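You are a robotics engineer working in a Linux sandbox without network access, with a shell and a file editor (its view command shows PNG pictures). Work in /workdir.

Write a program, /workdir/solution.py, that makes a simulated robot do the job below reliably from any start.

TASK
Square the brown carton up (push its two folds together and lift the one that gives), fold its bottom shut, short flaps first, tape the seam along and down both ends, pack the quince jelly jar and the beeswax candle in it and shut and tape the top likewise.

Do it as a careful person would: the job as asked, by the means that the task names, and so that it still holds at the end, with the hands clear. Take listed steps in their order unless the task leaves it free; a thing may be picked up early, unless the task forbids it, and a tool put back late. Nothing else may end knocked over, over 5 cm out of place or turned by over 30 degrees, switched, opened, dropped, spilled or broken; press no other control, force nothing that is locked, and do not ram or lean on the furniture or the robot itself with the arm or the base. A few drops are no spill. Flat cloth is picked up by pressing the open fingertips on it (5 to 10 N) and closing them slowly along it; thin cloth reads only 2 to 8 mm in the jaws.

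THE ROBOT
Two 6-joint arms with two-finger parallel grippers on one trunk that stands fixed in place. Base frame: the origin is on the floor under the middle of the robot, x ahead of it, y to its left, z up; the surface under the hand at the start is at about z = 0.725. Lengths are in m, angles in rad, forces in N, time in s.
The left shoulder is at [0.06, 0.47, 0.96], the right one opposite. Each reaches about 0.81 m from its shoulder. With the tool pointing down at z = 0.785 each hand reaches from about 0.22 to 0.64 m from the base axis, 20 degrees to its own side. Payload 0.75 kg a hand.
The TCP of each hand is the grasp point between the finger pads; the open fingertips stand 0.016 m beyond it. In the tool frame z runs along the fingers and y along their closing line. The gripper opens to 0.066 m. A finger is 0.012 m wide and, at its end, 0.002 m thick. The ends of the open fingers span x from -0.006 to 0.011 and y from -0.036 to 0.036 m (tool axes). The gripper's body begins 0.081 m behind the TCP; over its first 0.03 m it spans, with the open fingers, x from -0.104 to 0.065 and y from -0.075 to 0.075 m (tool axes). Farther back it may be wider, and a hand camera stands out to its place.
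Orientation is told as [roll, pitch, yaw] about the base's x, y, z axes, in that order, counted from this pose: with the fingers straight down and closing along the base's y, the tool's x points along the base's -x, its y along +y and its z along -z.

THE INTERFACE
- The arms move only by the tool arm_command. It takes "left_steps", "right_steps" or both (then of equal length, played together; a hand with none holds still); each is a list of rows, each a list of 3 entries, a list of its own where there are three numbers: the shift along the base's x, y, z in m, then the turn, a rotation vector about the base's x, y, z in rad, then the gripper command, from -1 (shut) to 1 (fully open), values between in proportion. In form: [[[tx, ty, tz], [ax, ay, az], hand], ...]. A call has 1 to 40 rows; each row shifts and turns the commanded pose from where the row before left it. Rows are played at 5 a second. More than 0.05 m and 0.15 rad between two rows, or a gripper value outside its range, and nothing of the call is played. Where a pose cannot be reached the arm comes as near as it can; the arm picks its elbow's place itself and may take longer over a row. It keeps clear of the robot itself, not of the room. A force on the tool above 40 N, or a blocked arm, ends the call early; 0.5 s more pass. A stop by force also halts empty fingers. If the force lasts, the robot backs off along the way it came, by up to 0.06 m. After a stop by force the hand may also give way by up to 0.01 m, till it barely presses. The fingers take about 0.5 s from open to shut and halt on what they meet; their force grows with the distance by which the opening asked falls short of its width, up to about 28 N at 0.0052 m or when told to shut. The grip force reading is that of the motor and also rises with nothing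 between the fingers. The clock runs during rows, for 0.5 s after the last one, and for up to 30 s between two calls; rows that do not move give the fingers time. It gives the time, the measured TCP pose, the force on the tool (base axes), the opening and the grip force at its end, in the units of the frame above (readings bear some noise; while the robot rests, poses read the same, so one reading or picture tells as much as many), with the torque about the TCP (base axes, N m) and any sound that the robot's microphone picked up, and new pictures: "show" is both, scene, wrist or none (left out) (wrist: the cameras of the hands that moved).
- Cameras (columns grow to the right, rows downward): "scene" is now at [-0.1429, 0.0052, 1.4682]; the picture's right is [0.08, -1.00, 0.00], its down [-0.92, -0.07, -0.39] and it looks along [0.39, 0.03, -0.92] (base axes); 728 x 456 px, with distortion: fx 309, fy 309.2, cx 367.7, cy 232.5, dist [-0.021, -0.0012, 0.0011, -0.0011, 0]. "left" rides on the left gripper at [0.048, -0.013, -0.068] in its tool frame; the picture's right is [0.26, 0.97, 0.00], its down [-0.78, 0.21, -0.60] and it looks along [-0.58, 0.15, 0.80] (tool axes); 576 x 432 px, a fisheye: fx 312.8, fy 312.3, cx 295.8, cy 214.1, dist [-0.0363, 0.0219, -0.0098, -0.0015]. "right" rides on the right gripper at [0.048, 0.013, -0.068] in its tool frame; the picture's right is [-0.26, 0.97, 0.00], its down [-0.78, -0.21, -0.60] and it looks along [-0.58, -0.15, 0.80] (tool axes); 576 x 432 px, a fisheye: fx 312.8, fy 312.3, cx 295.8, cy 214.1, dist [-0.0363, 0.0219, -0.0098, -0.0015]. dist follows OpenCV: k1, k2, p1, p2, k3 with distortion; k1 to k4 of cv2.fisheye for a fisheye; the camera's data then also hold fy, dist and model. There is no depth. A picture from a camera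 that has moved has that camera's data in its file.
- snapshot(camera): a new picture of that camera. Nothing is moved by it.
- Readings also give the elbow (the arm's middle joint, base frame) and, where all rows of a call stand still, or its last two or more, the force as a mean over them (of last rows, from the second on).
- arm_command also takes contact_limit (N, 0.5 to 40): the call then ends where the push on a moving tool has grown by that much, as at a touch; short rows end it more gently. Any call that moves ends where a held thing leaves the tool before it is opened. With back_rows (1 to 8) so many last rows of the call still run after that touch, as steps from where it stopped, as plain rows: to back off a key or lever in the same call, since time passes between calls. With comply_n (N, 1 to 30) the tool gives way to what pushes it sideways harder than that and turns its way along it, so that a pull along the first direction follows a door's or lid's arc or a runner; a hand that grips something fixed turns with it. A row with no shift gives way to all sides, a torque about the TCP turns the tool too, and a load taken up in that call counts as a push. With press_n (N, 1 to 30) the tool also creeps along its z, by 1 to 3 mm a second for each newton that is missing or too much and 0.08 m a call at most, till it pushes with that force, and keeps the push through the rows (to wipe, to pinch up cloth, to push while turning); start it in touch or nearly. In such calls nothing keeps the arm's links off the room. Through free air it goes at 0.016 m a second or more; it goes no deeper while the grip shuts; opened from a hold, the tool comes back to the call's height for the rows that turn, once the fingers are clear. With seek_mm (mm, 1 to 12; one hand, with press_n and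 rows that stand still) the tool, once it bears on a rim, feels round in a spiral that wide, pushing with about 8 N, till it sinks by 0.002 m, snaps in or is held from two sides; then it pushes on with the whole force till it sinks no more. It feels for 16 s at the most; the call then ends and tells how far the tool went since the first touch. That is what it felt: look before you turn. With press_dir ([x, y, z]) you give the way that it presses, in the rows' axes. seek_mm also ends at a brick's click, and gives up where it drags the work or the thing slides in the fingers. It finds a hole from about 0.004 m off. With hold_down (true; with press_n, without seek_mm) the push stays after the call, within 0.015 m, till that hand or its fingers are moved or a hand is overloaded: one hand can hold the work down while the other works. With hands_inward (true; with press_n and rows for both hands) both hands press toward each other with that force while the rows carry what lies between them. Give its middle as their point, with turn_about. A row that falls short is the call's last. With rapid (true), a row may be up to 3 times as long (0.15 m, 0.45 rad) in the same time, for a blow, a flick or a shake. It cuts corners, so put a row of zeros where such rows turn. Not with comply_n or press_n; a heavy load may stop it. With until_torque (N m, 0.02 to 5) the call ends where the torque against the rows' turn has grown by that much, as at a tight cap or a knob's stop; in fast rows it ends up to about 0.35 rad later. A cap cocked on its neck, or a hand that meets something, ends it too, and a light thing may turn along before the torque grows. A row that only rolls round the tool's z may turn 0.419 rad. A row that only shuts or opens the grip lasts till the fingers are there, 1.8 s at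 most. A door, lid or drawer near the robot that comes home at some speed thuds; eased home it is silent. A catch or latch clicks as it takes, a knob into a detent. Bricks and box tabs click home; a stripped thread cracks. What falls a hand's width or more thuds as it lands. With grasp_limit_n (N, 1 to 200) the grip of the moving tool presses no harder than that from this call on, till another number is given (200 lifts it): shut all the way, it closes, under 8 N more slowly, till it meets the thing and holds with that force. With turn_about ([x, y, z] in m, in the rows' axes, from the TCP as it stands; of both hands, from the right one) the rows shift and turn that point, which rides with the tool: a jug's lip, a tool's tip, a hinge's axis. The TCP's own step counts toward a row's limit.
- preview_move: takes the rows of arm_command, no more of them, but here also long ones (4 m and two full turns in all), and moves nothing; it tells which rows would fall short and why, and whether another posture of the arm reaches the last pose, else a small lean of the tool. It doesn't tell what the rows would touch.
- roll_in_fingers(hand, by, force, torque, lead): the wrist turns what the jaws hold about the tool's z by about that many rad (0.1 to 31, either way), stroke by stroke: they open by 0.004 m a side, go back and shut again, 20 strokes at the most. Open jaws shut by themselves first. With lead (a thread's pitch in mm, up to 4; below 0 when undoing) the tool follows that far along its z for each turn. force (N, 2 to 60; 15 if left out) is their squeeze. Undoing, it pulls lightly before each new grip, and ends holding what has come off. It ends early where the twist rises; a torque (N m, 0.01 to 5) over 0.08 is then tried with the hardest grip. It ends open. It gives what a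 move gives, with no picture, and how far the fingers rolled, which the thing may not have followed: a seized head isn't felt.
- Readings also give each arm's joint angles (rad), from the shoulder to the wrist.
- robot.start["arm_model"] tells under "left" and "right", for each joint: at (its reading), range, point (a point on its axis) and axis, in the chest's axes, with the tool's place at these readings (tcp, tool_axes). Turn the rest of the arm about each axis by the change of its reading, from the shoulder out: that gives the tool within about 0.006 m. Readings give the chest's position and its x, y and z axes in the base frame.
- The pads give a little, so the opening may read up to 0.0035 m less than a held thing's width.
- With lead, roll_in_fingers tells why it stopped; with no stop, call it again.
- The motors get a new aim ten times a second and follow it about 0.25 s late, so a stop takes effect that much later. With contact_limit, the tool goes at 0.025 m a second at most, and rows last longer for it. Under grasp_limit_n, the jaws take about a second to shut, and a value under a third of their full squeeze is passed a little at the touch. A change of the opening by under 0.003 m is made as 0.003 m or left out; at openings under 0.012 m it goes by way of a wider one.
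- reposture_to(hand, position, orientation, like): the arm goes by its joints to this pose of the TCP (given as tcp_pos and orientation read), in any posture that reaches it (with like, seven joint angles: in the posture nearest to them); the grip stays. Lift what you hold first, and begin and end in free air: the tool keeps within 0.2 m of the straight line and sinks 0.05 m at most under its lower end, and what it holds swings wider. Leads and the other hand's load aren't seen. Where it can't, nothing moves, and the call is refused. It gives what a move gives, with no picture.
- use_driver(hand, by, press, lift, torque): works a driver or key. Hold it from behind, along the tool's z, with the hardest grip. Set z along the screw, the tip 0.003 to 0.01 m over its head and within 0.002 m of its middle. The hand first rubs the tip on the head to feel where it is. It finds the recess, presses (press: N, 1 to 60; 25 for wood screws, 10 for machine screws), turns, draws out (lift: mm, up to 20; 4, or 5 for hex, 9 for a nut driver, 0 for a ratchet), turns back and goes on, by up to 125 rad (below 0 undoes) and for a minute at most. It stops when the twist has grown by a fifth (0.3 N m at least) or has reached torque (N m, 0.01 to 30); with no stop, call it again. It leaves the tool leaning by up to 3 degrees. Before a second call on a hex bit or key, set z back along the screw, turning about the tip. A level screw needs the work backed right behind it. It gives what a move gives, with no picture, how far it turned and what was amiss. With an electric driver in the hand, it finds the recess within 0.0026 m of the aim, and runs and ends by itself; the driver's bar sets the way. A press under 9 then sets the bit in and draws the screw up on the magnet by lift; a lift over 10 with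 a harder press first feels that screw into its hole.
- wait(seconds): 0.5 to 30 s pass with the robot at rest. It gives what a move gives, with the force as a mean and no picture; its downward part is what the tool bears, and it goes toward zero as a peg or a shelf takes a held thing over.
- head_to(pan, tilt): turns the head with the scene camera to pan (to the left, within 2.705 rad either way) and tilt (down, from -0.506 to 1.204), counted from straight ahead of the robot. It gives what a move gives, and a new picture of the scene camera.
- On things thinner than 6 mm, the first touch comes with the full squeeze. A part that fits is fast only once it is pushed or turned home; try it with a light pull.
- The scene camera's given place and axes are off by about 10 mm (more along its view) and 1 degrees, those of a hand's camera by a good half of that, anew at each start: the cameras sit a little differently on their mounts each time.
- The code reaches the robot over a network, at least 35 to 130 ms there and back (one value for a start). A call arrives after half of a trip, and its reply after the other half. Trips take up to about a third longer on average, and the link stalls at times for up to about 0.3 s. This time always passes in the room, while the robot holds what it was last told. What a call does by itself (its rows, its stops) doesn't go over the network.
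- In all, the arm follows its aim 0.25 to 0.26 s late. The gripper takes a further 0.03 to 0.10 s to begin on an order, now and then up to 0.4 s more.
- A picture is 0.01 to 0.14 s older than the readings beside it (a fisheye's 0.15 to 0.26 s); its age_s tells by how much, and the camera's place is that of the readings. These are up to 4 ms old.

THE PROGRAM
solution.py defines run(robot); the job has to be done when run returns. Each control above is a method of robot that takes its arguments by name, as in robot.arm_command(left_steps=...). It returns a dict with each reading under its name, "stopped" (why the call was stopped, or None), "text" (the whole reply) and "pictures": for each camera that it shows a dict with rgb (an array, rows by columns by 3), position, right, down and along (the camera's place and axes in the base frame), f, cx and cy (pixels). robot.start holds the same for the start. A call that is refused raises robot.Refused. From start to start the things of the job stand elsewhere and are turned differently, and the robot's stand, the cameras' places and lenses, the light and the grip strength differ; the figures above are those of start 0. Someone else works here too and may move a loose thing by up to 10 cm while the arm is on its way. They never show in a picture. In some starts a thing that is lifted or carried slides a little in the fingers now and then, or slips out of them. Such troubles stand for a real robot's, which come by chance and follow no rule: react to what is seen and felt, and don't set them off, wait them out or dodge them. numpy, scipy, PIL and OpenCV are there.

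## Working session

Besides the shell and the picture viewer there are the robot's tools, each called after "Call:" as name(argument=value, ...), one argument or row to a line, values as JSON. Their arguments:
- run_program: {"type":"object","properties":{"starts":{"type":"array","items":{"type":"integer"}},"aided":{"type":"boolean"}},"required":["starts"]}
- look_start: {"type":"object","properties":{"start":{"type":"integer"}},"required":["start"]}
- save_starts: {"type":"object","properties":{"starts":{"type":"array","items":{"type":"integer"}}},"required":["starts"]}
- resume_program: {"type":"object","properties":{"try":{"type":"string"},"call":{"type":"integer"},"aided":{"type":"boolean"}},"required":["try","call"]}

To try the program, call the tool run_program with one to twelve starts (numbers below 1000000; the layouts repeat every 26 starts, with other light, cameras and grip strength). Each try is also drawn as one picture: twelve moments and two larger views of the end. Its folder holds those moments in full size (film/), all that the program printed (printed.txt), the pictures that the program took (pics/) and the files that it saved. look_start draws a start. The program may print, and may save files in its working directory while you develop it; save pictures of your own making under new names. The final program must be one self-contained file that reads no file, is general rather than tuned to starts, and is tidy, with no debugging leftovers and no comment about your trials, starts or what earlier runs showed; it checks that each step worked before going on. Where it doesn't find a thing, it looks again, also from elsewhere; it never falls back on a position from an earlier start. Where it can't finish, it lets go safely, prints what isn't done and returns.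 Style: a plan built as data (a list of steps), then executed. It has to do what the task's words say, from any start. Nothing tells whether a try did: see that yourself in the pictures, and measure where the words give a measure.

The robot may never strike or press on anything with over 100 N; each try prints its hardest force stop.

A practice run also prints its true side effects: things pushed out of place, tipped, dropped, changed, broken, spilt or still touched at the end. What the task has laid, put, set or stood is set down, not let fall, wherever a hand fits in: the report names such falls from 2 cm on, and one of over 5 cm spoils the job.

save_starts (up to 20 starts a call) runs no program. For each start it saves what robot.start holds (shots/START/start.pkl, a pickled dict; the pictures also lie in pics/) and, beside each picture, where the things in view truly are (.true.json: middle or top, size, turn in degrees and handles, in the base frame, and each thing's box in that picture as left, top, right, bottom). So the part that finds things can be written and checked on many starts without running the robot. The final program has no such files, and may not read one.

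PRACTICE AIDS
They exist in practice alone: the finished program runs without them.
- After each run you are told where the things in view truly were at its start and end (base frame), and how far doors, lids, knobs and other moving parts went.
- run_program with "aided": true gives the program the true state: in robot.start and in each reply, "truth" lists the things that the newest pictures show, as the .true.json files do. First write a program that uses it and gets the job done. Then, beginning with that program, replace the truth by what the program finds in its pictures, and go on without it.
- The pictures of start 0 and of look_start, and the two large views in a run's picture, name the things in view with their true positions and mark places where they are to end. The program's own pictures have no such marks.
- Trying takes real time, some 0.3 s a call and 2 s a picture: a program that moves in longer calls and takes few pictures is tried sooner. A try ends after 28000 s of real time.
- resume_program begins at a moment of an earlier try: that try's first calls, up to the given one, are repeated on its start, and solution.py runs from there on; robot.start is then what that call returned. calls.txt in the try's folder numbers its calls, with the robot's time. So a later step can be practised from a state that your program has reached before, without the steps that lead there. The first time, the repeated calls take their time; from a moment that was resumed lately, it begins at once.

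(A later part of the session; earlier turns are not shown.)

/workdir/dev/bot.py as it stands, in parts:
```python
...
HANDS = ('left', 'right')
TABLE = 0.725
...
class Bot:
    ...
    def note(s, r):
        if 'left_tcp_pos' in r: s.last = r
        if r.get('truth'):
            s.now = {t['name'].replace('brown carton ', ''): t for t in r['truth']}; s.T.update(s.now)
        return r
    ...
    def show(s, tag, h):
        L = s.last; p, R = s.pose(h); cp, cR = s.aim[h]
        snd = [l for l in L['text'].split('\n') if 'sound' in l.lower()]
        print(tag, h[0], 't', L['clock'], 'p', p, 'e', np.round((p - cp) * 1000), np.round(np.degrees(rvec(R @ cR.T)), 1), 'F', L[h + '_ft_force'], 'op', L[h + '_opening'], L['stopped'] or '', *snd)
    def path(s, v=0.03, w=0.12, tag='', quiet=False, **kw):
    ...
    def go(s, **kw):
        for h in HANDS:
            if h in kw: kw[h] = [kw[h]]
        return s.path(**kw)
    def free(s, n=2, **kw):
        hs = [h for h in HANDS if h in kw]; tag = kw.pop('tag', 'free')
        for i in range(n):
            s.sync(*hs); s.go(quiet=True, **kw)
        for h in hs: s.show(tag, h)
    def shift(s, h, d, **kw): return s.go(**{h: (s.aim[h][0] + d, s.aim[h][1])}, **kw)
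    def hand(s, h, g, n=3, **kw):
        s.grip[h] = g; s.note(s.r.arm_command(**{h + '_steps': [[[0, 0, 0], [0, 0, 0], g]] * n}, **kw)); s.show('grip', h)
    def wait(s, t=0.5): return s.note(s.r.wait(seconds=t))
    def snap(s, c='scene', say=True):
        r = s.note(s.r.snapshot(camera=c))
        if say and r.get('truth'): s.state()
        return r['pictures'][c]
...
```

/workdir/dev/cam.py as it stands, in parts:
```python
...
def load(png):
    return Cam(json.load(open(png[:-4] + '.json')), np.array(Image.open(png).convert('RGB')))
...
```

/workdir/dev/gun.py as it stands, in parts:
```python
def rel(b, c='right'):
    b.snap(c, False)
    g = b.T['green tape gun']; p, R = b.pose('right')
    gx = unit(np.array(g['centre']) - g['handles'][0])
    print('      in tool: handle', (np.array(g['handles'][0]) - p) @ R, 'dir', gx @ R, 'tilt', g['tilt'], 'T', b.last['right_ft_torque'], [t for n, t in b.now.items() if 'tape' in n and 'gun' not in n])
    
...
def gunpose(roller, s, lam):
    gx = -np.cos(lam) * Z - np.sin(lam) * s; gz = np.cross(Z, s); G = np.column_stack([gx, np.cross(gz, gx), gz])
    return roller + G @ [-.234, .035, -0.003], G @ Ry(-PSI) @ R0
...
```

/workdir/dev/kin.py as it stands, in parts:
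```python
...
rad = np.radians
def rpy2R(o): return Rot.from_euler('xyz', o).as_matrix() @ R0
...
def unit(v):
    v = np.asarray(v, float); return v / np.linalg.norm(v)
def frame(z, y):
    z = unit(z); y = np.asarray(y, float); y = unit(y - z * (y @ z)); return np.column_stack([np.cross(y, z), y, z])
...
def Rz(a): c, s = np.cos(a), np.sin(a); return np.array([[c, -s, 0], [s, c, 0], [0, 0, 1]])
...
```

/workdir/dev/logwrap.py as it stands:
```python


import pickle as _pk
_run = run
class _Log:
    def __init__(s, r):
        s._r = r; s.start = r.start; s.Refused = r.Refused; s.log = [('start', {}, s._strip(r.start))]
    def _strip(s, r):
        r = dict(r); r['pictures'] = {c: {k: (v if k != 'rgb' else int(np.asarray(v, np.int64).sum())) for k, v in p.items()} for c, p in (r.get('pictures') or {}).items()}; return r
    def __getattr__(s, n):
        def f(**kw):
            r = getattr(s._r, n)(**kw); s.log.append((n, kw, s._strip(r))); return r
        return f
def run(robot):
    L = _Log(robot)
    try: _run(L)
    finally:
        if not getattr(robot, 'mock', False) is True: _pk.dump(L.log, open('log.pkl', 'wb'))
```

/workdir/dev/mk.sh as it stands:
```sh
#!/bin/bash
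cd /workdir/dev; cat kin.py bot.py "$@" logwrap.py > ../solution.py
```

View /workdir/runs/014_start5/film.png

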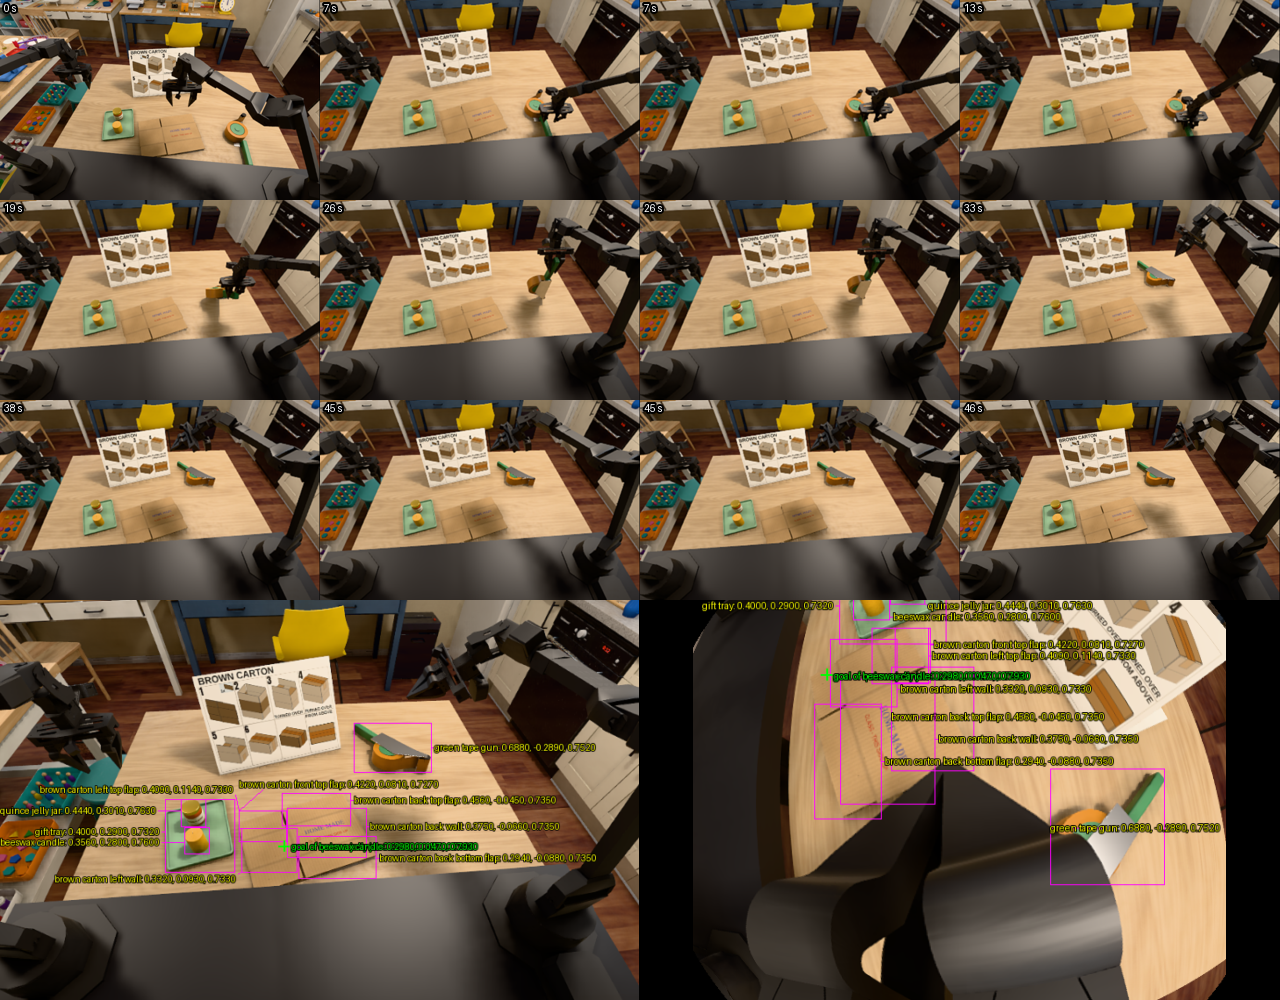

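```bash
cd /workdir; for r in 008_start1 009_start1 010_start1 011_start1 012_start1 013_start0 013_start5; do echo == $r; python3 - <<E
import pickle,sys
sys.path.insert(0,'dev')
from kin import *
try: log=pickle.load(open('runs/$r/log.pkl','rb'))
except Exception as e: print(e); raise SystemExit
last=None
for n,kw,r in log:
    if 'right_tcp_pos' in r: last=r
    for t in r.get('truth') or []:
        if t['name']=='green tape gun':
            p=np.array(last['right_tcp_pos']);R=rpy2R(last['right_orientation'])
            gx=unit(np.array(t['centre'])-t['handles'][0])
            print(last['clock'],p,((np.array(t['handles'][0])-p)@R*1000).round(),(gx@R).round(2),t['tilt'],last['right_opening'],last['right_grasp_force'])
    if r.get('stopped'): print('   ',r.get('clock'),r['stopped'][:70])
E
done
```

```text
== 008_start1
0.0 [ 0.3512 -0.0251  0.9733] [  94. -365.  226.] [-0.98  0.21 -0.01] 0 0.066 0.0
1.2 [ 0.3517 -0.0254  0.9733] [  95. -364.  227.] [-0.98  0.21 -0.01] 0 0.066 0.1
4.4 [ 0.299  -0.3912  0.8808] [ 41.  -3. 127.] [-0.98  0.17 -0.01] 0 0.066 0.0
5.6 [ 0.3032 -0.393   0.8099] [47. -0. 55.] [-0.98  0.18  0.01] 0 0.0528 0.0
6.5 [ 0.3006 -0.3921  0.8032] [44. -0. 49.] [-0.99  0.17  0.01] 0 0.0528 0.1
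7.9 [ 0.2996 -0.3929  0.7539] [43.  0.  0.] [-0.98  0.18 -0.01] 0 0.0528 0.1
8.7 [ 0.2998 -0.3923  0.7528] [43. -0. -1.] [-0.98  0.17 -0.  ] 0 0.0528 0.1
10.5 [ 0.3001 -0.392   0.7528] [42. -3. -1.] [-0.98  0.19 -0.  ] 0 0.0216 33.3
13.7 [ 0.2994 -0.3925  0.9913] [ 24.  -3. -23.] [-0.72  0.19  0.67] 45 0.0216 33.1
15.8 [ 0.3502 -0.2891  0.9977] [ 66.  20. 335.] [-0.78  0.57 -0.26] 174 0.0 25.9
    15.8 stopped in row 8 (right hand): the held thing left the tool; the comma
18.6 [ 0.5299 -0.2302  0.9551] [-147. -332.  147.] [-0.07  0.99  0.1 ] 174 0.0 26.0
19.4 [ 0.5325 -0.2299  0.9588] [-150. -338.  142.] [-0.08  0.99  0.1 ] 174 0.0 25.3
19.4 [ 0.5325 -0.2299  0.9588] [-150. -338.  142.] [-0.08  0.99  0.1 ] 174 0.0 25.3
19.4 [ 0.5325 -0.2299  0.9588] [-150. -338.  142.] [-0.08  0.99  0.1 ] 174 0.0 25.3
22.8 [ 0.5306 -0.2299  0.9098] [-102. -327.  143.] [-0.08  0.99  0.1 ] 174 0.0 25.9
22.8 [ 0.5306 -0.2299  0.9098] [-102. -327.  143.] [-0.08  0.99  0.1 ] 174 0.0 25.9
22.8 [ 0.5306 -0.2299  0.9098] [-102. -327.  143.] [-0.08  0.99  0.1 ] 174 0.0 25.9
23.8 [ 0.5305 -0.2299  0.9047] [ -98. -326.  142.] [-0.08  0.99  0.1 ] 174 0.0 26.0
23.8 [ 0.5305 -0.2299  0.9047] [ -98. -326.  142.] [-0.08  0.99  0.1 ] 174 0.0 26.0
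23.8 [ 0.5305 -0.2299  0.9047] [ -98. -326.  142.] [-0.08  0.99  0.1 ] 174 0.0 26.0
25.6 [ 0.4921 -0.2304  0.895 ] [ -99. -285.  143.] [-0.06  0.99  0.1 ] 174 0.0 25.6
25.6 [ 0.4921 -0.2304  0.895 ] [ -99. -285.  143.] [-0.06  0.99  0.1 ] 174 0.0 25.6
25.6 [ 0.4921 -0.2304  0.895 ] [ -99. -285.  143.] [-0.06  0.99  0.1 ] 174 0.0 25.6
27.4 [ 0.4528 -0.2294  0.8972] [-106. -247.  142.] [-0.07  0.99  0.1 ] 174 0.0 25.9
27.4 [ 0.4528 -0.2294  0.8972] [-106. -247.  142.] [-0.07  0.99  0.1 ] 174 0.0 25.9
27.4 [ 0.4528 -0.2294  0.8972] [-106. -247.  142.] [-0.07  0.99  0.1 ] 174 0.0 25.9
29.2 [ 0.4128 -0.2295  0.8989] [-114. -208.  142.] [-0.07  0.99  0.1 ] 174 0.0 26.2
29.2 [ 0.4128 -0.2295  0.8989] [-114. -208.  142.] [-0.07  0.99  0.1 ] 174 0.0 26.2
29.2 [ 0.4128 -0.2295  0.8989] [-114. -208.  142.] [-0.07  0.99  0.1 ] 174 0.0 26.2
30.8 [ 0.4137 -0.2293  0.9304] [-144. -215.  141.] [-0.07  0.99  0.1 ] 174 0.0 25.6
30.8 [ 0.4137 -0.2293  0.9304] [-144. -215.  141.] [-0.07  0.99  0.1 ] 174 0.0 25.6
30.8 [ 0.4137 -0.2293  0.9304] [-144. -215.  141.] [-0.07  0.99  0.1 ] 174 0.0 25.6
32.4 [ 0.4754 -0.2277  0.9255] [-212. -218.  139.] [0.26 0.96 0.1 ] 174 0.0 25.6
32.4 [ 0.4754 -0.2277  0.9255] [-212. -218.  139.] [0.26 0.96 0.1 ] 174 0.0 25.6
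32.4 [ 0.4754 -0.2277  0.9255] [-212. -218.  139.] [0.26 0.96 0.1 ] 174 0.0 25.6
34.0 [ 0.5329 -0.2279  0.8892] [-270. -200.  140.] [0.57 0.82 0.1 ] 174 0.0 26.1
34.0 [ 0.5329 -0.2279  0.8892] [-270. -200.  140.] [0.57 0.82 0.1 ] 174 0.0 26.1
34.0 [ 0.5329 -0.2279  0.8892] [-270. -200.  140.] [0.57 0.82 0.1 ] 174 0.0 26.1
35.5 [ 0.5675 -0.2279  0.8515] [-311. -174.  139.] [0.76 0.64 0.11] 174 0.0 26.2
35.5 [ 0.5675 -0.2279  0.8515] [-311. -174.  139.] [0.76 0.64 0.11] 174 0.0 26.2
35.5 [ 0.5675 -0.2279  0.8515] [-311. -174.  139.] [0.76 0.64 0.11] 174 0.0 26.2
37.9 [ 0.5296 -0.2301  0.8786] [-306. -121.  142.] [0.78 0.62 0.11] 174 0.0 25.9
37.9 [ 0.5296 -0.2301  0.8786] [-306. -121.  142.] [0.78 0.62 0.11] 174 0.0 25.9
37.9 [ 0.5296 -0.2301  0.8786] [-306. -121.  142.] [0.78 0.62 0.11] 174 0.0 25.9
37.9 [ 0.5296 -0.2301  0.8786] [-306. -121.  142.] [0.78 0.62 0.11] 174 0.0 25.9
== 009_start1
13.7 [ 0.2995 -0.3924  0.9915] [ 24.  -3. -23.] [-0.72  0.19  0.67] 45 0.0216 33.0
15.1 [ 0.3015 -0.393   0.9955] [ 24.  -0. -23.] [-0.72  0.19  0.67] 45 0.0216 32.5
15.1 [ 0.3015 -0.393   0.9955] [ 24.  -0. -23.] [-0.72  0.19  0.67] 45 0.0216 32.5
16.6 [ 0.3021 -0.3936  0.9961] [ 24.   1. -24.] [-0.72  0.2   0.66] 47 0.0216 33.3
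16.6 [ 0.3021 -0.3936  0.9961] [ 24.   1. -24.] [-0.72  0.2   0.66] 47 0.0216 33.3
18.2 [ 0.3012 -0.3941  0.9994] [ 22.   2. -24.] [-0.72  0.2   0.66] 50 0.0216 32.9
18.2 [ 0.3012 -0.3941  0.9994] [ 23.   2. -24.] [-0.73  0.2   0.66] 50 0.0216 32.9
20.1 [ 0.3024 -0.3928  1.0012] [ 40. -20. 117.] [-0.84 -0.22  0.49] 29 0.0264 0.1
20.1 [ 0.3024 -0.3928  1.0012] [ 60. -63. 234.] [-1.    0.01 -0.01] 117 0.0264 0.1
20.6 [ 0.3018 -0.3918  1.0012] [-27.  26. 365.] [-0.88 -0.38 -0.29] 176 0.0 26.2
    20.6 stopped in row 1 (right hand): the held thing left the tool; the comma
20.6 [ 0.3018 -0.3918  1.0012] [-27.  25. 361.] [-0.88 -0.39 -0.27] 174 0.0 26.2
== 010_start1
6.5 [ 0.3007 -0.3919  0.8033] [44. -0. 49.] [-0.99  0.17  0.01] 0 0.0528 0.0
6.5 [ 0.3007 -0.3919  0.8033] [44. -0. 49.] [-0.99  0.17  0.01] 0 0.0528 0.0
8.0 [ 0.3005 -0.3925  0.753 ] [44.  0. -1.] [-0.98  0.18 -0.01] 0 0.0528 0.1
8.8 [ 0.3017 -0.393   0.7531] [45.  1. -1.] [-0.98  0.17 -0.01] 0 0.0528 0.1
10.6 [ 0.301  -0.393   0.7406] [ 44.   1. -13.] [-0.99  0.16 -0.01] 0 0.0524 0.1
    10.6 stopped in row 6 (right hand): the force on the tool changed by as muc
12.3 [ 0.3023 -0.3948  0.7407] [ 44.  -3. -13.] [-0.98  0.19 -0.01] 0 0.0196 32.7
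12.3 [ 0.3023 -0.3948  0.7407] [ 44.  -3. -13.] [-0.98  0.19 -0.01] 0 0.0196 32.7
14.7 [ 0.2979 -0.3945  0.8823] [ 43.  -2. -15.] [-0.98  0.18  0.04] 4 0.0196 32.6
14.7 [ 0.2979 -0.3945  0.8823] [ 43.  -2. -15.] [-0.98  0.18  0.04] 4 0.0196 32.6
16.5 [ 0.2995 -0.3947  0.8809] [ 42.   1. -15.] [-0.98  0.18  0.02] 16 0.0196 32.5
16.5 [ 0.2995 -0.3947  0.8809] [ 42.   2. -16.] [-0.98  0.18  0.04] 16 0.0196 32.5
18.4 [ 0.3005 -0.3952  0.8817] [ 40.   5. -16.] [-0.98  0.18  0.02] 31 0.0196 33.5
18.4 [ 0.3005 -0.3952  0.8817] [ 40.   5. -16.] [-0.99  0.17  0.02] 31 0.0196 33.5
20.3 [ 0.2991 -0.3945  0.8815] [ 38.   7. -15.] [-0.98  0.18  0.  ] 47 0.0196 32.7
20.3 [ 0.2991 -0.3945  0.8815] [ 38.   7. -15.] [-0.98  0.18  0.  ] 47 0.0196 32.7
22.2 [ 0.2972 -0.3936  0.881 ] [ 35.   8. -16.] [-0.98  0.18 -0.  ] 62 0.0196 32.7
22.2 [ 0.2972 -0.3936  0.881 ] [ 35.   8. -16.] [-0.98  0.19 -0.01] 62 0.0196 32.7
24.1 [ 0.2985 -0.3926  0.881 ] [ 33.   8. -15.] [-0.98  0.19 -0.02] 77 0.0196 32.6
24.1 [ 0.2985 -0.3926  0.881 ] [ 33.   8. -15.] [-0.98  0.19 -0.02] 77 0.0196 32.6
26.5 [ 0.2994 -0.3921  0.8818] [-34.  -2.   5.] [-0.96 -0.26 -0.02] 89 0.0312 32.7
26.5 [ 0.2994 -0.3921  0.8818] [-34.  -2.   5.] [-0.96 -0.26 -0.02] 89 0.0312 32.7
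== 011_start1
14.7 [ 0.2982 -0.3943  0.8826] [ 43.  -2. -15.] [-0.98  0.18  0.04] 4 0.0196 33.1
23.2 [ 0.5718 -0.2183  0.9787] [-18.   5.  -5.] [-0.87  0.12  0.48] 114 0.0208 32.6
28.9 [ 0.5719 -0.218   0.9786] [-18.   5.  -5.] [-0.88  0.12  0.47] 113 0.0208 33.4
29.6 [ 0.5687 -0.2186  0.9657] [-18.   5.  -4.] [-0.86  0.13  0.49] 120 0.0208 33.2
30.4 [ 0.5648 -0.217   0.9535] [-18.   5.  -1.] [-0.8   0.11  0.59] 126 0.0208 33.4
30.4 [ 0.5648 -0.217   0.9535] [-18.   5.  -1.] [-0.8   0.11  0.59] 126 0.0208 33.4
33.8 [ 0.5619 -0.217   0.9006] [-18.   5.   7.] [-0.56  0.1   0.82] 146 0.0208 33.4
33.8 [ 0.5619 -0.217   0.9006] [-18.   5.   7.] [-0.56  0.1   0.82] 146 0.0208 33.4
33.8 [ 0.5619 -0.217   0.9006] [-18.   5.   7.] [-0.56  0.1   0.82] 146 0.0208 33.4
35.6 [ 0.5326 -0.217   0.886 ] [-17.   6.   8.] [-0.49  0.11  0.87] 150 0.0208 32.6
35.6 [ 0.5326 -0.217   0.886 ] [-17.   6.   8.] [-0.49  0.11  0.87] 150 0.0208 32.6
37.3 [ 0.5024 -0.2165  0.8865] [-16.   7.   9.] [-0.49  0.11  0.86] 150 0.0208 33.2
37.3 [ 0.5024 -0.2165  0.8865] [-16.   7.   9.] [-0.49  0.11  0.86] 149 0.0208 33.2
39.0 [ 0.4734 -0.2179  0.8886] [-17.   8.   9.] [-0.5   0.12  0.86] 149 0.0208 33.4
39.0 [ 0.4734 -0.2179  0.8886] [-17.   8.   9.] [-0.5   0.12  0.86] 149 0.0208 33.4
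40.7 [ 0.4501 -0.2228  0.8921] [-16.   9.   8.] [-0.52  0.17  0.84] 148 0.02 33.0
40.7 [ 0.4501 -0.2228  0.8921] [-16.   9.   8.] [-0.52  0.17  0.84] 148 0.02 33.0
40.7 [ 0.4501 -0.2228  0.8921] [-16.   9.   8.] [-0.52  0.17  0.84] 148 0.02 33.0
42.3 [ 0.4437 -0.2158  0.9188] [-18.  10.   4.] [-0.61  0.22  0.76] 140 0.02 33.2
42.3 [ 0.4437 -0.2158  0.9188] [-18.  10.   4.] [-0.61  0.22  0.76] 140 0.02 33.2
44.4 [ 0.4871 -0.2139  0.9138] [-17.   6.   3.] [-0.64  0.22  0.73] 137 0.02 33.2
44.4 [ 0.4871 -0.2139  0.9138] [-17.   6.   3.] [-0.64  0.22  0.73] 137 0.02 33.2
46.5 [ 0.5307 -0.2143  0.8881] [-16.   2.   2.] [-0.65  0.2   0.73] 133 0.02 32.7
46.5 [ 0.5307 -0.2143  0.8881] [-16.   2.   2.] [-0.65  0.2   0.73] 133 0.02 32.7
48.6 [ 0.5665 -0.2168  0.8543] [-16.  -2.   7.] [-0.52  0.15  0.84] 132 0.02 32.7
48.6 [ 0.5665 -0.2168  0.8543] [-16.  -2.   7.] [-0.52  0.16  0.84] 132 0.02 32.7
50.9 [ 0.5246 -0.217   0.8705] [-16.   0.   6.] [-0.54  0.23  0.81] 130 0.0204 33.3
50.9 [ 0.5246 -0.217   0.8705] [-16.   0.   6.] [-0.54  0.23  0.81] 130 0.0204 33.3
50.9 [ 0.5246 -0.217   0.8705] [-16.   0.   6.] [-0.54  0.23  0.81] 130 0.0204 33.3
== 012_start1
6.5 [ 0.3007 -0.3919  0.8033] [44. -0. 49.] [-0.99  0.17  0.01] 0 0.0528 0.0
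6.5 [ 0.3007 -0.3919  0.8033] [44. -0. 49.] [-0.99  0.17  0.01] 0 0.0528 0.0
7.8 [ 0.2563 -0.3952  0.8001] [-2.  1. 46.] [-0.99  0.17 -0.02] 0 0.0528 0.1
8.7 [ 0.2559 -0.3939  0.8042] [-1.  0. 50.] [-0.98  0.18 -0.  ] 0 0.0528 0.1
10.3 [ 0.2592 -0.3923  0.7525] [ 2. -2. -2.] [-0.98  0.17  0.02] 0 0.0528 0.1
11.2 [ 0.257  -0.3943  0.7486] [-0.  0. -5.] [-0.98  0.18  0.  ] 0 0.0528 0.0
15.6 [ 0.2555 -0.3948  0.7483] [-1. -3. -6.] [-0.98  0.2  -0.  ] 0 0.0224 9.6
15.6 [ 0.2555 -0.3948  0.7483] [-1. -3. -6.] [-0.98  0.2  -0.  ] 0 0.0224 9.6
17.6 [ 0.2636 -0.3958  0.8053] [-4. -2. -3.] [-0.96  0.17  0.21] 13 0.022 9.9
17.6 [ 0.2636 -0.3958  0.8053] [-4. -3. -3.] [-0.96  0.18  0.21] 13 0.022 9.9
19.5 [ 0.2937 -0.3945  0.859 ] [-6. -2. -0.] [-0.89  0.17  0.41] 27 0.022 10.1
19.5 [ 0.2937 -0.3945  0.859 ] [-6. -2. -1.] [-0.89  0.17  0.42] 27 0.022 10.1
21.4 [ 0.3392 -0.3923  0.9083] [-9. -1.  2.] [-0.74  0.18  0.64] 42 0.022 11.0
21.4 [ 0.3392 -0.3923  0.9083] [-9. -1.  2.] [-0.74  0.18  0.64] 42 0.022 11.0
23.1 [ 0.3393 -0.3924  0.9084] [-9. -1.  1.] [-0.74  0.18  0.65] 42 0.0216 32.3
23.1 [ 0.3393 -0.3924  0.9084] [-9. -1.  1.] [-0.74  0.18  0.65] 42 0.0216 32.3
25.8 [ 0.4362 -0.3877  0.9576] [-9. -1. -2.] [-0.74  0.19  0.64] 66 0.0216 31.9
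25.8 [ 0.4362 -0.3877  0.9576] [-9. -1. -2.] [-0.74  0.19  0.64] 66 0.0216 31.9
27.4 [ 0.4374 -0.388   0.996 ] [-9. -1. -2.] [-0.74  0.19  0.64] 68 0.0216 31.8
27.4 [ 0.4374 -0.388   0.996 ] [-9. -1. -2.] [-0.74  0.19  0.64] 68 0.0216 31.8
29.3 [ 0.441  -0.3867  1.0123] [-7. -2. -4.] [-0.74  0.2   0.65] 77 0.0216 32.3
29.3 [ 0.441  -0.3867  1.0123] [-7. -2. -4.] [-0.74  0.19  0.64] 77 0.0216 32.3
40.0 [ 0.441  -0.3867  1.0123] [-7. -2. -4.] [-0.74  0.19  0.65] 77 0.0216 31.8
40.0 [ 0.441  -0.3867  1.0123] [-7. -2. -4.] [-0.74  0.19  0.65] 77 0.0216 31.8
44.9 [ 0.4925 -0.2674  1.0032] [-62.  -4. 254.] [-0.7  -0.2  -0.68] 90 0.0 26.0
    44.9 stopped in row 19 (right hand): the held thing left the tool; the comm
44.9 [ 0.4925 -0.2674  1.0032] [-62.  -4. 254.] [-0.7  -0.2  -0.68] 90 0.0 26.0
44.9 [ 0.4925 -0.2674  1.0032] [-62.  -4. 254.] [-0.7  -0.2  -0.68] 90 0.0 26.0
== 013_start0
0.0 [ 0.288  -0.0043  0.9876] [  -5. -366.  239.] [-0.96  0.29 -0.01] 0 0.0659 0.1
1.2 [ 0.2876 -0.0047  0.9883] [  -5. -366.  240.] [-0.96  0.29 -0.01] 0 0.0659 0.1
1.2 [ 0.2876 -0.0047  0.9883] [  -5. -366.  240.] [-0.96  0.29 -0.01] 0 0.0659 0.1
4.5 [ 0.3021 -0.3712  0.9076] [  8.  -4. 154.] [-0.98  0.17 -0.  ] 0 0.0529 0.0
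6.4 [ 0.308  -0.3738  0.8093] [16.  1. 55.] [-0.98  0.18  0.01] 0 0.0529 0.1
7.3 [ 0.3038 -0.3726  0.8038] [11.  0. 50.] [-0.98  0.18  0.  ] 0 0.0529 0.1
8.7 [ 0.3026 -0.3726  0.7459] [10. -0. -8.] [-0.98  0.18 -0.01] 0 0.0529 0.0
9.4 [ 0.3033 -0.3729  0.7456] [10.  0. -8.] [-0.98  0.18 -0.01] 0 0.0529 0.0
13.4 [ 0.3039 -0.3727  0.746 ] [11.  2. -8.] [-0.99  0.17 -0.01] 0 0.0218 10.9
17.5 [ 0.3845 -0.3624  0.8999] [ -3.   2. -12.] [-0.69  0.17  0.71] 45 0.0222 12.2
19.1 [ 0.3847 -0.3623  0.9   ] [ -4.   3. -12.] [-0.68  0.16  0.71] 46 0.0218 27.5
21.2 [ 0.4596 -0.3536  0.9397] [ -2.   2. -11.] [-0.71  0.15  0.69] 63 0.0218 27.1
23.2 [ 0.4592 -0.3538  0.9934] [-8.  1. -9.] [-0.47  0.17  0.87] 83 0.0218 26.3
23.2 [ 0.4592 -0.3538  0.9934] [-8.  1. -9.] [-0.47  0.17  0.87] 83 0.0218 26.3
28.4 [ 0.4972 -0.2685  1.0157] [-10.  -1.  -9.] [-0.46  0.2   0.86] 106 0.0218 26.9
28.4 [ 0.4972 -0.2685  1.0157] [-10.  -1.  -9.] [-0.46  0.2   0.86] 106 0.0218 26.9
32.7 [ 0.4974 -0.2685  1.0157] [-10.  -1.  -9.] [-0.47  0.2   0.86] 106 0.0218 26.3
33.4 [ 0.4911 -0.2656  1.0022] [-10.  -1.  -9.] [-0.47  0.19  0.86] 107 0.0218 26.5
34.2 [ 0.494  -0.2675  1.0025] [-8. -2. -9.] [-0.5   0.19  0.85] 106 0.0218 26.0
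34.2 [ 0.494  -0.2675  1.0025] [ -9.  -2. -10.] [-0.5   0.19  0.85] 106 0.0218 26.0
37.8 [ 0.4946 -0.2676  0.9686] [-9. -3. -9.] [-0.51  0.19  0.84] 107 0.0218 26.3
    37.8 stopped in row 15 (right hand): the force on the tool changed by as mu
37.8 [ 0.4946 -0.2676  0.9686] [-9. -3. -9.] [-0.51  0.19  0.84] 107 0.0218 26.3
37.8 [ 0.4946 -0.2676  0.9686] [-9. -3. -9.] [-0.51  0.19  0.84] 107 0.0218 26.3
39.5 [ 0.4661 -0.2682  0.9683] [-9. -2. -9.] [-0.5   0.18  0.85] 107 0.0218 26.3
39.5 [ 0.4661 -0.2682  0.9683] [-9. -2. -9.] [-0.5   0.18  0.85] 107 0.0218 26.3
41.1 [ 0.4369 -0.2705  0.9683] [-10.  -2. -10.] [-0.49  0.18  0.85] 107 0.0218 26.6
41.1 [ 0.4369 -0.2705  0.9683] [-10.  -2. -10.] [-0.49  0.18  0.85] 107 0.0218 26.6
42.7 [ 0.4069 -0.2688  0.9684] [-9. -2. -9.] [-0.5   0.18  0.85] 107 0.0218 26.5
42.7 [ 0.4069 -0.2688  0.9684] [-9. -3. -9.] [-0.5   0.19  0.85] 107 0.0218 26.5
44.3 [ 0.3755 -0.27    0.9685] [ -9.  -2. -10.] [-0.5   0.18  0.85] 107 0.0218 26.3
44.3 [ 0.3755 -0.27    0.9685] [ -9.  -2. -10.] [-0.5   0.18  0.85] 107 0.0218 26.3
45.7 [ 0.3717 -0.2695  0.9899] [ -9.  -2. -10.] [-0.5   0.19  0.85] 106 0.0218 25.8
45.7 [ 0.3717 -0.2695  0.9899] [ -9.  -2. -10.] [-0.5   0.19  0.85] 106 0.0218 25.8
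47.8 [ 0.4409 -0.2619  0.9887] [-9. -1. -9.] [-0.5   0.18  0.85] 106 0.0218 26.6
47.8 [ 0.4409 -0.2619  0.9887] [-9. -1. -9.] [-0.5   0.18  0.85] 106 0.0218 26.6
49.8 [ 0.5001 -0.2628  0.9661] [-10.  -0.  -7.] [-0.5   0.19  0.85] 106 0.0218 26.2
49.8 [ 0.5001 -0.2628  0.9661] [-10.  -0.  -7.] [-0.5   0.19  0.85] 106 0.0218 26.2
51.8 [ 0.5516 -0.264   0.9289] [-9.  1. -6.] [-0.5   0.19  0.85] 104 0.0218 26.6
51.8 [ 0.5516 -0.264   0.9289] [-9.  1. -6.] [-0.5   0.19  0.85] 104 0.0218 26.6
54.0 [ 0.5153 -0.2645  0.9584] [-10.   0.  -7.] [-0.5   0.19  0.85] 104 0.0218 26.7
54.0 [ 0.5153 -0.2645  0.9584] [-10.   0.  -7.] [-0.5   0.19  0.85] 104 0.0218 26.7
54.0 [ 0.5153 -0.2645  0.9584] [-10.   0.  -7.] [-0.5   0.19  0.85] 104 0.0218 26.7
== 013_start5
0.0 [ 0.3505 -0.0302  0.9919] [  87. -353.  244.] [-0.99  0.15 -0.01] 0 0.0661 0.1
1.2 [ 0.3508 -0.0304  0.9919] [  87. -352.  244.] [-0.99  0.15 -0.01] 0 0.0661 0.0
1.2 [ 0.3508 -0.0304  0.9919] [  87. -352.  244.] [-0.99  0.15 -0.01] 0 0.0661 0.0
4.4 [ 0.2746 -0.3861  0.9114] [ 11.  -3. 157.] [-0.99  0.17 -0.  ] 0 0.0529 0.0
6.5 [ 0.2764 -0.3854  0.8082] [14. -3. 54.] [-0.98  0.17  0.02] 0 0.0529 0.1
7.3 [ 0.2744 -0.3882  0.8038] [12.  1. 50.] [-0.98  0.18  0.  ] 0 0.0529 0.0
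8.7 [ 0.2732 -0.3878  0.7447] [10.  1. -9.] [-0.98  0.18 -0.  ] 0 0.0529 0.1
9.4 [ 0.2716 -0.3879  0.7446] [ 9.  1. -9.] [-0.99  0.17 -0.01] 0 0.0529 0.0
13.0 [ 0.2703 -0.3876  0.7447] [ 6. -4. -9.] [-0.98  0.2  -0.02] 0 0.0221 12.0
17.1 [ 0.3541 -0.3887  0.9008] [-5. -2. -6.] [-0.73  0.16  0.66] 43 0.0221 11.8
18.7 [ 0.3542 -0.3892  0.901 ] [-5. -2. -6.] [-0.73  0.16  0.66] 43 0.0218 23.2
20.8 [ 0.4255 -0.3891  0.9417] [-4. -1. -9.] [-0.73  0.15  0.67] 62 0.0218 23.3
22.8 [ 0.4285 -0.3903  0.9953] [-9. -2. -8.] [-0.52  0.16  0.84] 81 0.0218 23.3
22.8 [ 0.4285 -0.3903  0.9953] [-9. -2. -8.] [-0.52  0.16  0.84] 81 0.0218 23.3
27.4 [ 0.4952 -0.2716  1.0186] [-33.  -8.  33.] [-0.72  0.01  0.69] 91 0.0236 24.1
27.4 [ 0.4952 -0.2716  1.0186] [-33.  -8.  33.] [-0.72  0.01  0.69] 91 0.0236 24.1
31.4 [ 0.4951 -0.2714  1.0187] [-33.  -7.  33.] [-0.72  0.01  0.69] 91 0.0234 24.6
32.2 [ 0.4939 -0.2639  1.0183] [-34.  -8.  30.] [-0.77  0.02  0.64] 90 0.0236 24.1
32.9 [ 0.4943 -0.2634  1.0175] [-33.  -9.  30.] [-0.77 -0.02  0.63] 90 0.0241 24.1
32.9 [ 0.4943 -0.2634  1.0175] [-33.  -9.  30.] [-0.77 -0.02  0.63] 90 0.0241 24.1
34.3 [ 0.4965 -0.263   1.0165] [-33. -10.  29.] [-0.78 -0.05  0.63] 90 0.0248 24.1
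    34.3 stopped in row 4 (right hand): the force on the tool changed by as muc
34.3 [ 0.4965 -0.263   1.0165] [-33. -10.  29.] [-0.78 -0.04  0.63] 90 0.0248 24.1
34.3 [ 0.4965 -0.263   1.0165] [-33. -10.  29.] [-0.78 -0.04  0.63] 90 0.0248 24.1
36.0 [ 0.4695 -0.2638  1.0177] [-32.  -6.  29.] [-0.78  0.05  0.63] 90 0.023 24.0
36.0 [ 0.4695 -0.2638  1.0177] [-32.  -6.  29.] [-0.78  0.05  0.63] 90 0.023 24.0
37.6 [ 0.4391 -0.2643  1.0172] [-33.  -2.  29.] [-0.76  0.12  0.64] 90 0.022 23.7
37.6 [ 0.4391 -0.2643  1.0172] [-33.  -2.  29.] [-0.76  0.12  0.64] 90 0.022 23.7
39.2 [ 0.409  -0.2634  1.0171] [-32.  -2.  29.] [-0.76  0.13  0.64] 90 0.0218 24.1
39.2 [ 0.409  -0.2634  1.0171] [-32.  -2.  29.] [-0.76  0.13  0.64] 90 0.0218 24.1
40.8 [ 0.3792 -0.2634  1.0171] [-32.  -1.  29.] [-0.75  0.13  0.64] 90 0.0218 24.0
40.8 [ 0.3792 -0.2634  1.0171] [-32.  -1.  29.] [-0.75  0.13  0.64] 90 0.0218 24.0
42.2 [ 0.3759 -0.2647  1.0364] [-33.  -2.  29.] [-0.76  0.13  0.64] 89 0.0218 23.8
42.2 [ 0.3759 -0.2647  1.0364] [-33.  -2.  29.] [-0.76  0.13  0.64] 89 0.0218 23.8
44.4 [ 0.4436 -0.2555  1.0397] [-33.  -2.  27.] [-0.77  0.13  0.62] 87 0.0218 24.2
44.4 [ 0.4436 -0.2555  1.0397] [-33.  -2.  27.] [-0.77  0.13  0.62] 87 0.0218 24.2
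46.4 [ 0.5031 -0.2554  1.0154] [-34.  -2.  26.] [-0.77  0.13  0.62] 87 0.0218 24.4
46.4 [ 0.5031 -0.2554  1.0154] [-33.  -3.  25.] [-0.77  0.13  0.62] 87 0.0218 24.4
48.5 [ 0.5525 -0.2537  0.9773] [-36.  -2.  24.] [-0.78  0.15  0.61] 87 0.0218 24.2
48.5 [ 0.5525 -0.2537  0.9773] [-35.  -3.  24.] [-0.78  0.15  0.61] 87 0.0218 24.2
50.7 [ 0.5185 -0.2567  1.0065] [-35.  -2.  23.] [-0.78  0.14  0.61] 88 0.0218 24.1
50.7 [ 0.5185 -0.2567  1.0065] [-35.  -2.  23.] [-0.78  0.14  0.61] 88 0.0218 24.1
50.7 [ 0.5185 -0.2567  1.0065] [-35.  -2.  23.] [-0.78  0.14  0.61] 88 0.0218 24.1
```

```bash
cd /workdir; sed -n 10,16p runs/013_start0/calls.txt; cat > dev/e9.py <<'E'
def run(robot):
    b = Bot(robot); s = -X
    b.free(n=1, right=gunpose(np.array([0.50, -0.27, 0.85]), s, rad(10))); rel(b)
    b.hand('right', 1, 5); b.wait(2); rel(b)
E
dev/mk.sh gun.py e9.py
```

```text
10 19.1 s arm_command
11 21.2 s arm_command
12 23.2 s arm_command
13 23.3 s snapshot
14 28.4 s arm_command
15 28.5 s snapshot
16 32.7 s arm_command
```

Call:
resume_program(
  try="runs/013_start0",
  call=12,
  aided=true,
)

```text
start 0: the program ran to its end; ended at 31 s after 5 calls; force stops 0; side effects: none; picture: runs/015_start0/film.png
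truly, at the start (base frame, m): brown carton middle [0.354, 0.005, 0.727], turned -75.0 degrees; quince jelly jar middle [0.427, 0.326, 0.763], turned -84.0 degrees; brown carton inside top [0.311, -0.007, 0.793], turned -75.0 degrees; beeswax candle middle [0.337, 0.317, 0.76], turned 6.0 degrees; brown carton left bottom flap middle [0.268, 0.018, 0.733], turned to 0.0 degrees (shut 90.0, open 0.0); brown carton front bottom flap middle [0.273, -0.017, 0.727], turned to 0.0 degrees (shut 90.0, open 0.0); brown carton left wall middle [0.345, 0.039, 0.733], turned to 2.0 degrees (shut 90.0, open 0.0); brown carton back bottom flap middle [0.306, -0.142, 0.735], turned to 0.0 degrees (shut 90.0, open 0.0); brown carton left top flap middle [0.423, 0.059, 0.733], turned to 0.0 degrees (shut 90.0, open 0.0); brown carton back wall middle [0.387, -0.121, 0.735], turned to 178.0 degrees (shut 90.0, open 0.0); brown carton front top flap middle [0.435, 0.026, 0.727], turned to 0.0 degrees (shut 90.0, open 0.0); gift tray middle [0.382, 0.321, 0.732], turned -84.0 degrees; brown carton back top flap middle [0.468, -0.1, 0.735], turned to 0.0 degrees (shut 90.0, open 0.0); green tape gun middle [0.383, -0.346, 0.754], turned 7.0 degrees
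truly, at the end (base frame, m): brown carton middle [0.354, 0.005, 0.727], turned -75.0 degrees; quince jelly jar middle [0.427, 0.326, 0.763], turned -84.0 degrees; brown carton inside top [0.311, -0.007, 0.793], turned -75.0 degrees; beeswax candle middle [0.337, 0.317, 0.76], turned 6.0 degrees; gift tray middle [0.382, 0.321, 0.732], turned -84.0 degrees; green tape gun middle [0.692, -0.397, 0.774], turned 136.0 degrees; brown carton left top flap middle [0.423, 0.059, 0.733], turned to 0.0 degrees (shut 90.0, open 0.0); brown carton back top flap middle [0.468, -0.1, 0.735], turned to 0.0 degrees (shut 90.0, open 0.0); brown carton left wall middle [0.345, 0.039, 0.733], turned to 2.0 degrees (shut 90.0, open 0.0); brown carton back wall middle [0.387, -0.121, 0.735], turned to 178.0 degrees (shut 90.0, open 0.0); brown carton front top flap middle [0.435, 0.026, 0.727], turned to 0.0 degrees (shut 90.0, open 0.0); brown carton back bottom flap middle [0.306, -0.142, 0.735], turned to 0.0 degrees (shut 90.0, open 0.0); brown carton left bottom flap middle [0.268, 0.018, 0.733], turned to 0.0 degrees (shut 90.0, open 0.0); carton leaflet middle [0.752, -0.068, 0.858], turned -105.0 degrees
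truly, parts that move: brown carton left bottom flap turns from 90 (shut) to 0 (open) degrees: 0 at the start, 0 to 0 on the way, 0 at the end; brown carton front bottom flap turns from 90 (shut) to 0 (open) degrees: 0 at the start, 0 to 0 on the way, 0 at the end; brown carton left wall turns from 90 (shut) to 0 (open) degrees: 2 at the start, 2 to 2 on the way, 2 at the end; brown carton back bottom flap turns from 90 (shut) to 0 (open) degrees: 0 at the start, 0 to 0 on the way, 0 at the end; brown carton left top flap turns from 90 (shut) to 0 (open) degrees: 0 at the start, 0 to 0 on the way, 0 at the end; brown carton back wall turns from 90 (shut) to 0 (open) degrees: 178 at the start, 178 to 178 on the way, 178 at the end; brown carton front top flap turns from 90 (shut) to 0 (open) degrees: 0 at the start, 0 to 0 on the way, 0 at the end; brown carton back top flap turns from 90 (shut) to 0 (open) degrees: 0 at the start, 0 to 0 on the way, 0 at the end
free r t 26.8 p [ 0.5   -0.268  1.088] e [ 6. -1.  2.] [-4.2  2.  -0.5] F [4.4, 1.1, -3.3] op 0.0218 
      in tool: handle [-0.008 -0.001 -0.009] dir [-0.474  0.205  0.856] tilt 104 T [-0.13, 0.21, 0.08] []
grip r t 28.8 p [ 0.499 -0.266  1.095] e [5. 1. 8.] [-3.5  1.2 -0.6] F [3.7, 0.5, 0.7] op 0.0659 
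      in tool: handle [-0.401  0.206  0.13 ] dir [ 0.689 -0.67   0.276] tilt 90 T [-0.05, 0.05, 0.05] []
```

```bash
cd /workdir; cat > dev/e10.py <<'E'
def run(robot):
    b = Bot(robot)
    b.note(robot.head_to(pan=0.0, tilt=0.95))
    def fr():
        c = np.array(b.T['brown carton']['centre']); A = Rz(rad(b.T['brown carton']['yaw'] + 90)); c[2] = TABLE
        return c, -A[:, 1], A[:, 0]
    c, ex, ey = fr()
    t = rad(20)
    RL = frame(np.sin(t*.5) * ex - np.cos(t*.5) * Z, -ex); RR = frame(-np.sin(t) * ex - np.cos(t) * Z, -ex)
    def L(x, z): return c + x * ex + z * Z - RL @ [0, 0, 0.016], RL, -1
    def R(x, z): return c + x * ex + z * Z - RR @ [0, 0, 0.016], RR, -1
    b.free(n=1, left=L(-.12, .15), right=R(.25, .15))
    b.snap(); c, ex, ey = fr()
    b.free(left=L(-.12, .02), right=R(.25, .02))
    for h in HANDS:
        b.shift(h, -0.04 * Z, v=0.004, contact_limit=4, tag='touch')
        b.wait(); b.show('rest', h)
    b.snap(); b.snap('left', False); b.snap('right', False)
    b.shift('left', 0.001 * Z + 0.02 * ex, v=0.005); b.shift('right', 0.001 * Z - 0.02 * ex, v=0.005)
    b.snap()
    for i in range(3):
        b.shift('right', -0.005 * ex, v=0.005); b.show('', 'left'); b.snap()
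    p0 = b.aim['right'][0]
    for a in (10, 20, 40, 60, 80, 90):
        b.go(right=(p0 + 0.13 * (np.cos(rad(a)) - 1) * ex + 0.11 * np.sin(rad(a)) * Z, RR), v=0.01, tag=f'a{a}'); b.show('', 'left'); b.snap()
    b.shift('right', 0.06 * ex, v=0.01); b.snap()
    b.wait(3); b.snap()
E
dev/mk.sh e10.py; python3 dev/mock.py shots/0 | grep -E '!!!|Error'
```

```text
(no output)
```

Call:
run_program(
  starts=[0],
  aided=true,
)

```text
start 0: the program ran to its end; ended at 32 s after 37 calls; force stops 0; side effects: gift carton back is still touched; picture: runs/016_start0/film.png
truly, at the start (base frame, m): brown carton middle [0.354, 0.005, 0.727], turned -75.0 degrees; quince jelly jar middle [0.427, 0.326, 0.763], turned -84.0 degrees; brown carton inside top [0.311, -0.007, 0.793], turned -75.0 degrees; beeswax candle middle [0.337, 0.317, 0.76], turned 6.0 degrees; brown carton left bottom flap middle [0.268, 0.018, 0.733], turned to 0.0 degrees (shut 90.0, open 0.0); brown carton front bottom flap middle [0.273, -0.017, 0.727], turned to 0.0 degrees (shut 90.0, open 0.0); brown carton left wall middle [0.345, 0.039, 0.733], turned to 2.0 degrees (shut 90.0, open 0.0); brown carton back bottom flap middle [0.306, -0.142, 0.735], turned to 0.0 degrees (shut 90.0, open 0.0); brown carton left top flap middle [0.423, 0.059, 0.733], turned to 0.0 degrees (shut 90.0, open 0.0); brown carton back wall middle [0.387, -0.121, 0.735], turned to 178.0 degrees (shut 90.0, open 0.0); brown carton front top flap middle [0.435, 0.026, 0.727], turned to 0.0 degrees (shut 90.0, open 0.0); gift tray middle [0.382, 0.321, 0.732], turned -84.0 degrees; brown carton back top flap middle [0.468, -0.1, 0.735], turned to 0.0 degrees (shut 90.0, open 0.0); green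 tape gun middle [0.383, -0.346, 0.754], turned 7.0 degrees
truly, at the end (base frame, m): brown carton middle [0.37, -0.038, 0.746], turned -66.0 degrees; quince jelly jar middle [0.427, 0.326, 0.763], turned -84.0 degrees; brown carton inside top [0.325, -0.043, 0.813], turned -66.0 degrees; beeswax candle middle [0.337, 0.317, 0.76], turned 6.0 degrees; brown carton right wall middle [0.433, -0.181, 0.796], turned to 17.4 degrees (shut 90.0, open 0.0); brown carton right bottom flap middle [0.36, -0.212, 0.798], turned to -0.0 degrees (shut 90.0, open 0.0); brown carton back wall middle [0.416, -0.141, 0.812], turned to 162.6 degrees (shut 90.0, open 0.0); brown carton left wall middle [0.353, 0.001, 0.762], turned to 17.4 degrees (shut 90.0, open 0.0); brown carton left top flap middle [0.427, 0.033, 0.761], turned to 0.0 degrees (shut 90.0, open 0.0); brown carton back bottom flap middle [0.34, -0.175, 0.813], turned to 0.0 degrees (shut 90.0, open 0.0); brown carton back top flap middle [0.493, -0.108, 0.81], turned to 0.0 degrees (shut 90.0, open 0.0); green tape gun middle [0.383, -0.347, 0.754], turned 7.0 degrees; brown carton left bottom flap middle [0.28, -0.031, 0.763], turned to 0.0 degrees (shut 90.0, open 0.0); brown carton front bottom flap middle [0.293, -0.071, 0.748], turned to -0.0 degrees (shut 90.0, open 0.0); gift tray middle [0.382, 0.321, 0.732], turned -84.0 degrees; carton leaflet middle [0.747, -0.074, 0.858], turned -106.0 degrees
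truly, parts that move: brown carton left bottom flap turns from 90 (shut) to 0 (open) degrees: 0 at the start, 0 to 0 on the way, 0 at the end; brown carton front bottom flap turns from 90 (shut) to 0 (open) degrees: 0 at the start, 0 to 0 on the way, -0 at the end; brown carton left wall turns from 90 (shut) to 0 (open) degrees: 2 at the start, 2 to 19.4 on the way, 17.4 at the end; brown carton back bottom flap turns from 90 (shut) to 0 (open) degrees: 0 at the start, 0 to 0 on the way, 0 at the end; brown carton left top flap turns from 90 (shut) to 0 (open) degrees: 0 at the start, 0 to 0 on the way, 0 at the end; brown carton back wall turns from 90 (shut) to 0 (open) degrees: 178 at the start, 160.6 to 178 on the way, 162.6 at the end; brown carton front top flap turns from 90 (shut) to 0 (open) degrees: 0 at the start, 0 to 0 on the way, 0 at the end; brown carton back top flap turns from 90 (shut) to 0 (open) degrees: 0 at the start, 0 to 0 on the way, 0 at the end
fbf=0 ftf=0 gun [0.383, -0.347, 0.754] y7.0 t0 lbf=0 ltf=0 lw=2 rbf=-0 rw=2 ton [0.353, 0.011, 0.73] y-76.0 t2
a20 r t 19.5 p [ 0.411 -0.217  0.777] e [  6. -18.  -8.] [-1.1  1.1 -1.5] F [-0.2, -5.4, -2.6] op 0.0 
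 l t 19.5 p [0.327 0.11  0.745] e [1. 3. 1.] [0.3 0.3 0.3] F [-3.3, 5.4, 4.3] op 0.0 
   TRUE bbf=0 btf=0 bw=178 fbf=0 ftf=0 gun [0.383, -0.347, 0.754] y7.0 t0 lbf=0 ltf=0 lw=2 rbf=-0 rw=2 ton [0.354, 0.012, 0.735] y-76.0 t5
a40 r t 21.1 p [ 0.416 -0.21   0.81 ] e [ 17. -32.  -9.] [-1.5  0.2 -2.6] F [2.2, -11.9, 0.2] op 0.0 
 l t 21.1 p [0.328 0.112 0.745] e [1. 5. 1.] [0.6 0.5 0.5] F [-3.9, 10.0, 8.4] op 0.0 
   TRUE bbf=0 btf=0 bw=178 fbf=0 ftf=0 gun [0.383, -0.347, 0.754] y7.0 t0 lbf=0 ltf=0 lw=2 rbf=-0 rw=2 ton [0.356, 0.015, 0.745] y-74.0 t11
a60 r t 22.8 p [ 0.427 -0.198  0.836] e [ 37. -54.  -7.] [-2.  -0.5 -4.7] F [2.6, -20.5, 3.3] op 0.0 
 l t 22.8 p [0.328 0.114 0.745] e [1. 8. 1.] [0.9 0.9 0.9] F [-7.3, 13.5, 14.8] op 0.0 
   TRUE bbf=0 btf=0 bw=178 fbf=0 ftf=0 gun [0.383, -0.347, 0.754] y7.0 t0 lbf=0 ltf=0 lw=2 rbf=-0 rw=2 ton [0.36, 0.02, 0.753] y-72.0 t15
a80 r t 23.9 p [ 0.433 -0.194  0.842] e [ 54. -91. -14.] [-2.2 -1.1 -5.5] F [1.2, 1.0, -0.7] op 0.0 stopped in row 3 (right hand): the arm was blocked; the commanded pose is now the measured one
 l t 23.9 p [0.328 0.115 0.745] e [1. 9. 1.] [1.1 1.2 1. ] F [-0.7, -0.3, 0.6] op 0.0 stopped in row 3 (right hand): the arm was blocked; the commanded pose is now the measured one
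   TRUE bbf=0 btf=0 bw=178 fbf=0 ftf=0 gun [0.383, -0.347, 0.754] y7.0 t0 lbf=0 ltf=0 lw=2 rbf=-0 rw=2 ton [0.36, 0.021, 0.755] y-70.0 t16
a90 r t 26.4 p [ 0.44  -0.182  0.852] e [  67. -101.   -6.] [-2.1 -1.7 -8.5] F [1.9, -0.5, -1.0] op 0.0 stopped in row 10 (right hand): the arm was blocked; the commanded pose is now the measured one
 l t 26.4 p [0.33  0.122 0.744] e [ 3. 15.  0.] [1.7 2.  1.7] F [0.7, -0.5, 0.5] op 0.0 stopped in row 10 (right hand): the arm was blocked; the commanded pose is now the measured one
   TRUE bbf=0 btf=0 bw=161 fbf=0 gun [0.383, -0.347, 0.754] y7.0 t0 lbf=0 ltf=0 lw=19 rbf=-0 rw=19 ton [0.366, 0.021, 0.747] y-69.0 t11
 r t 28.2 p [ 0.455 -0.241  0.846] e [-1. -2. -6.] [-0.3  0.5  0.1] F [3.3, 1.6, -1.2] op 0.0 
   TRUE bbf=0 btf=0 bw=163 fbf=-0 gun [0.383, -0.347, 0.754] y7.0 t0 lbf=0 ltf=0 lw=17 rbf=-0 rw=17 ton [0.37, -0.037, 0.747] y-66.0 t11
   TRUE bbf=0 btf=0 bw=163 fbf=-0 gun [0.383, -0.347, 0.754] y7.0 t0 lbf=0 ltf=0 lw=17 rbf=-0 rw=17 ton [0.37, -0.038, 0.746] y-66.0 t11
```

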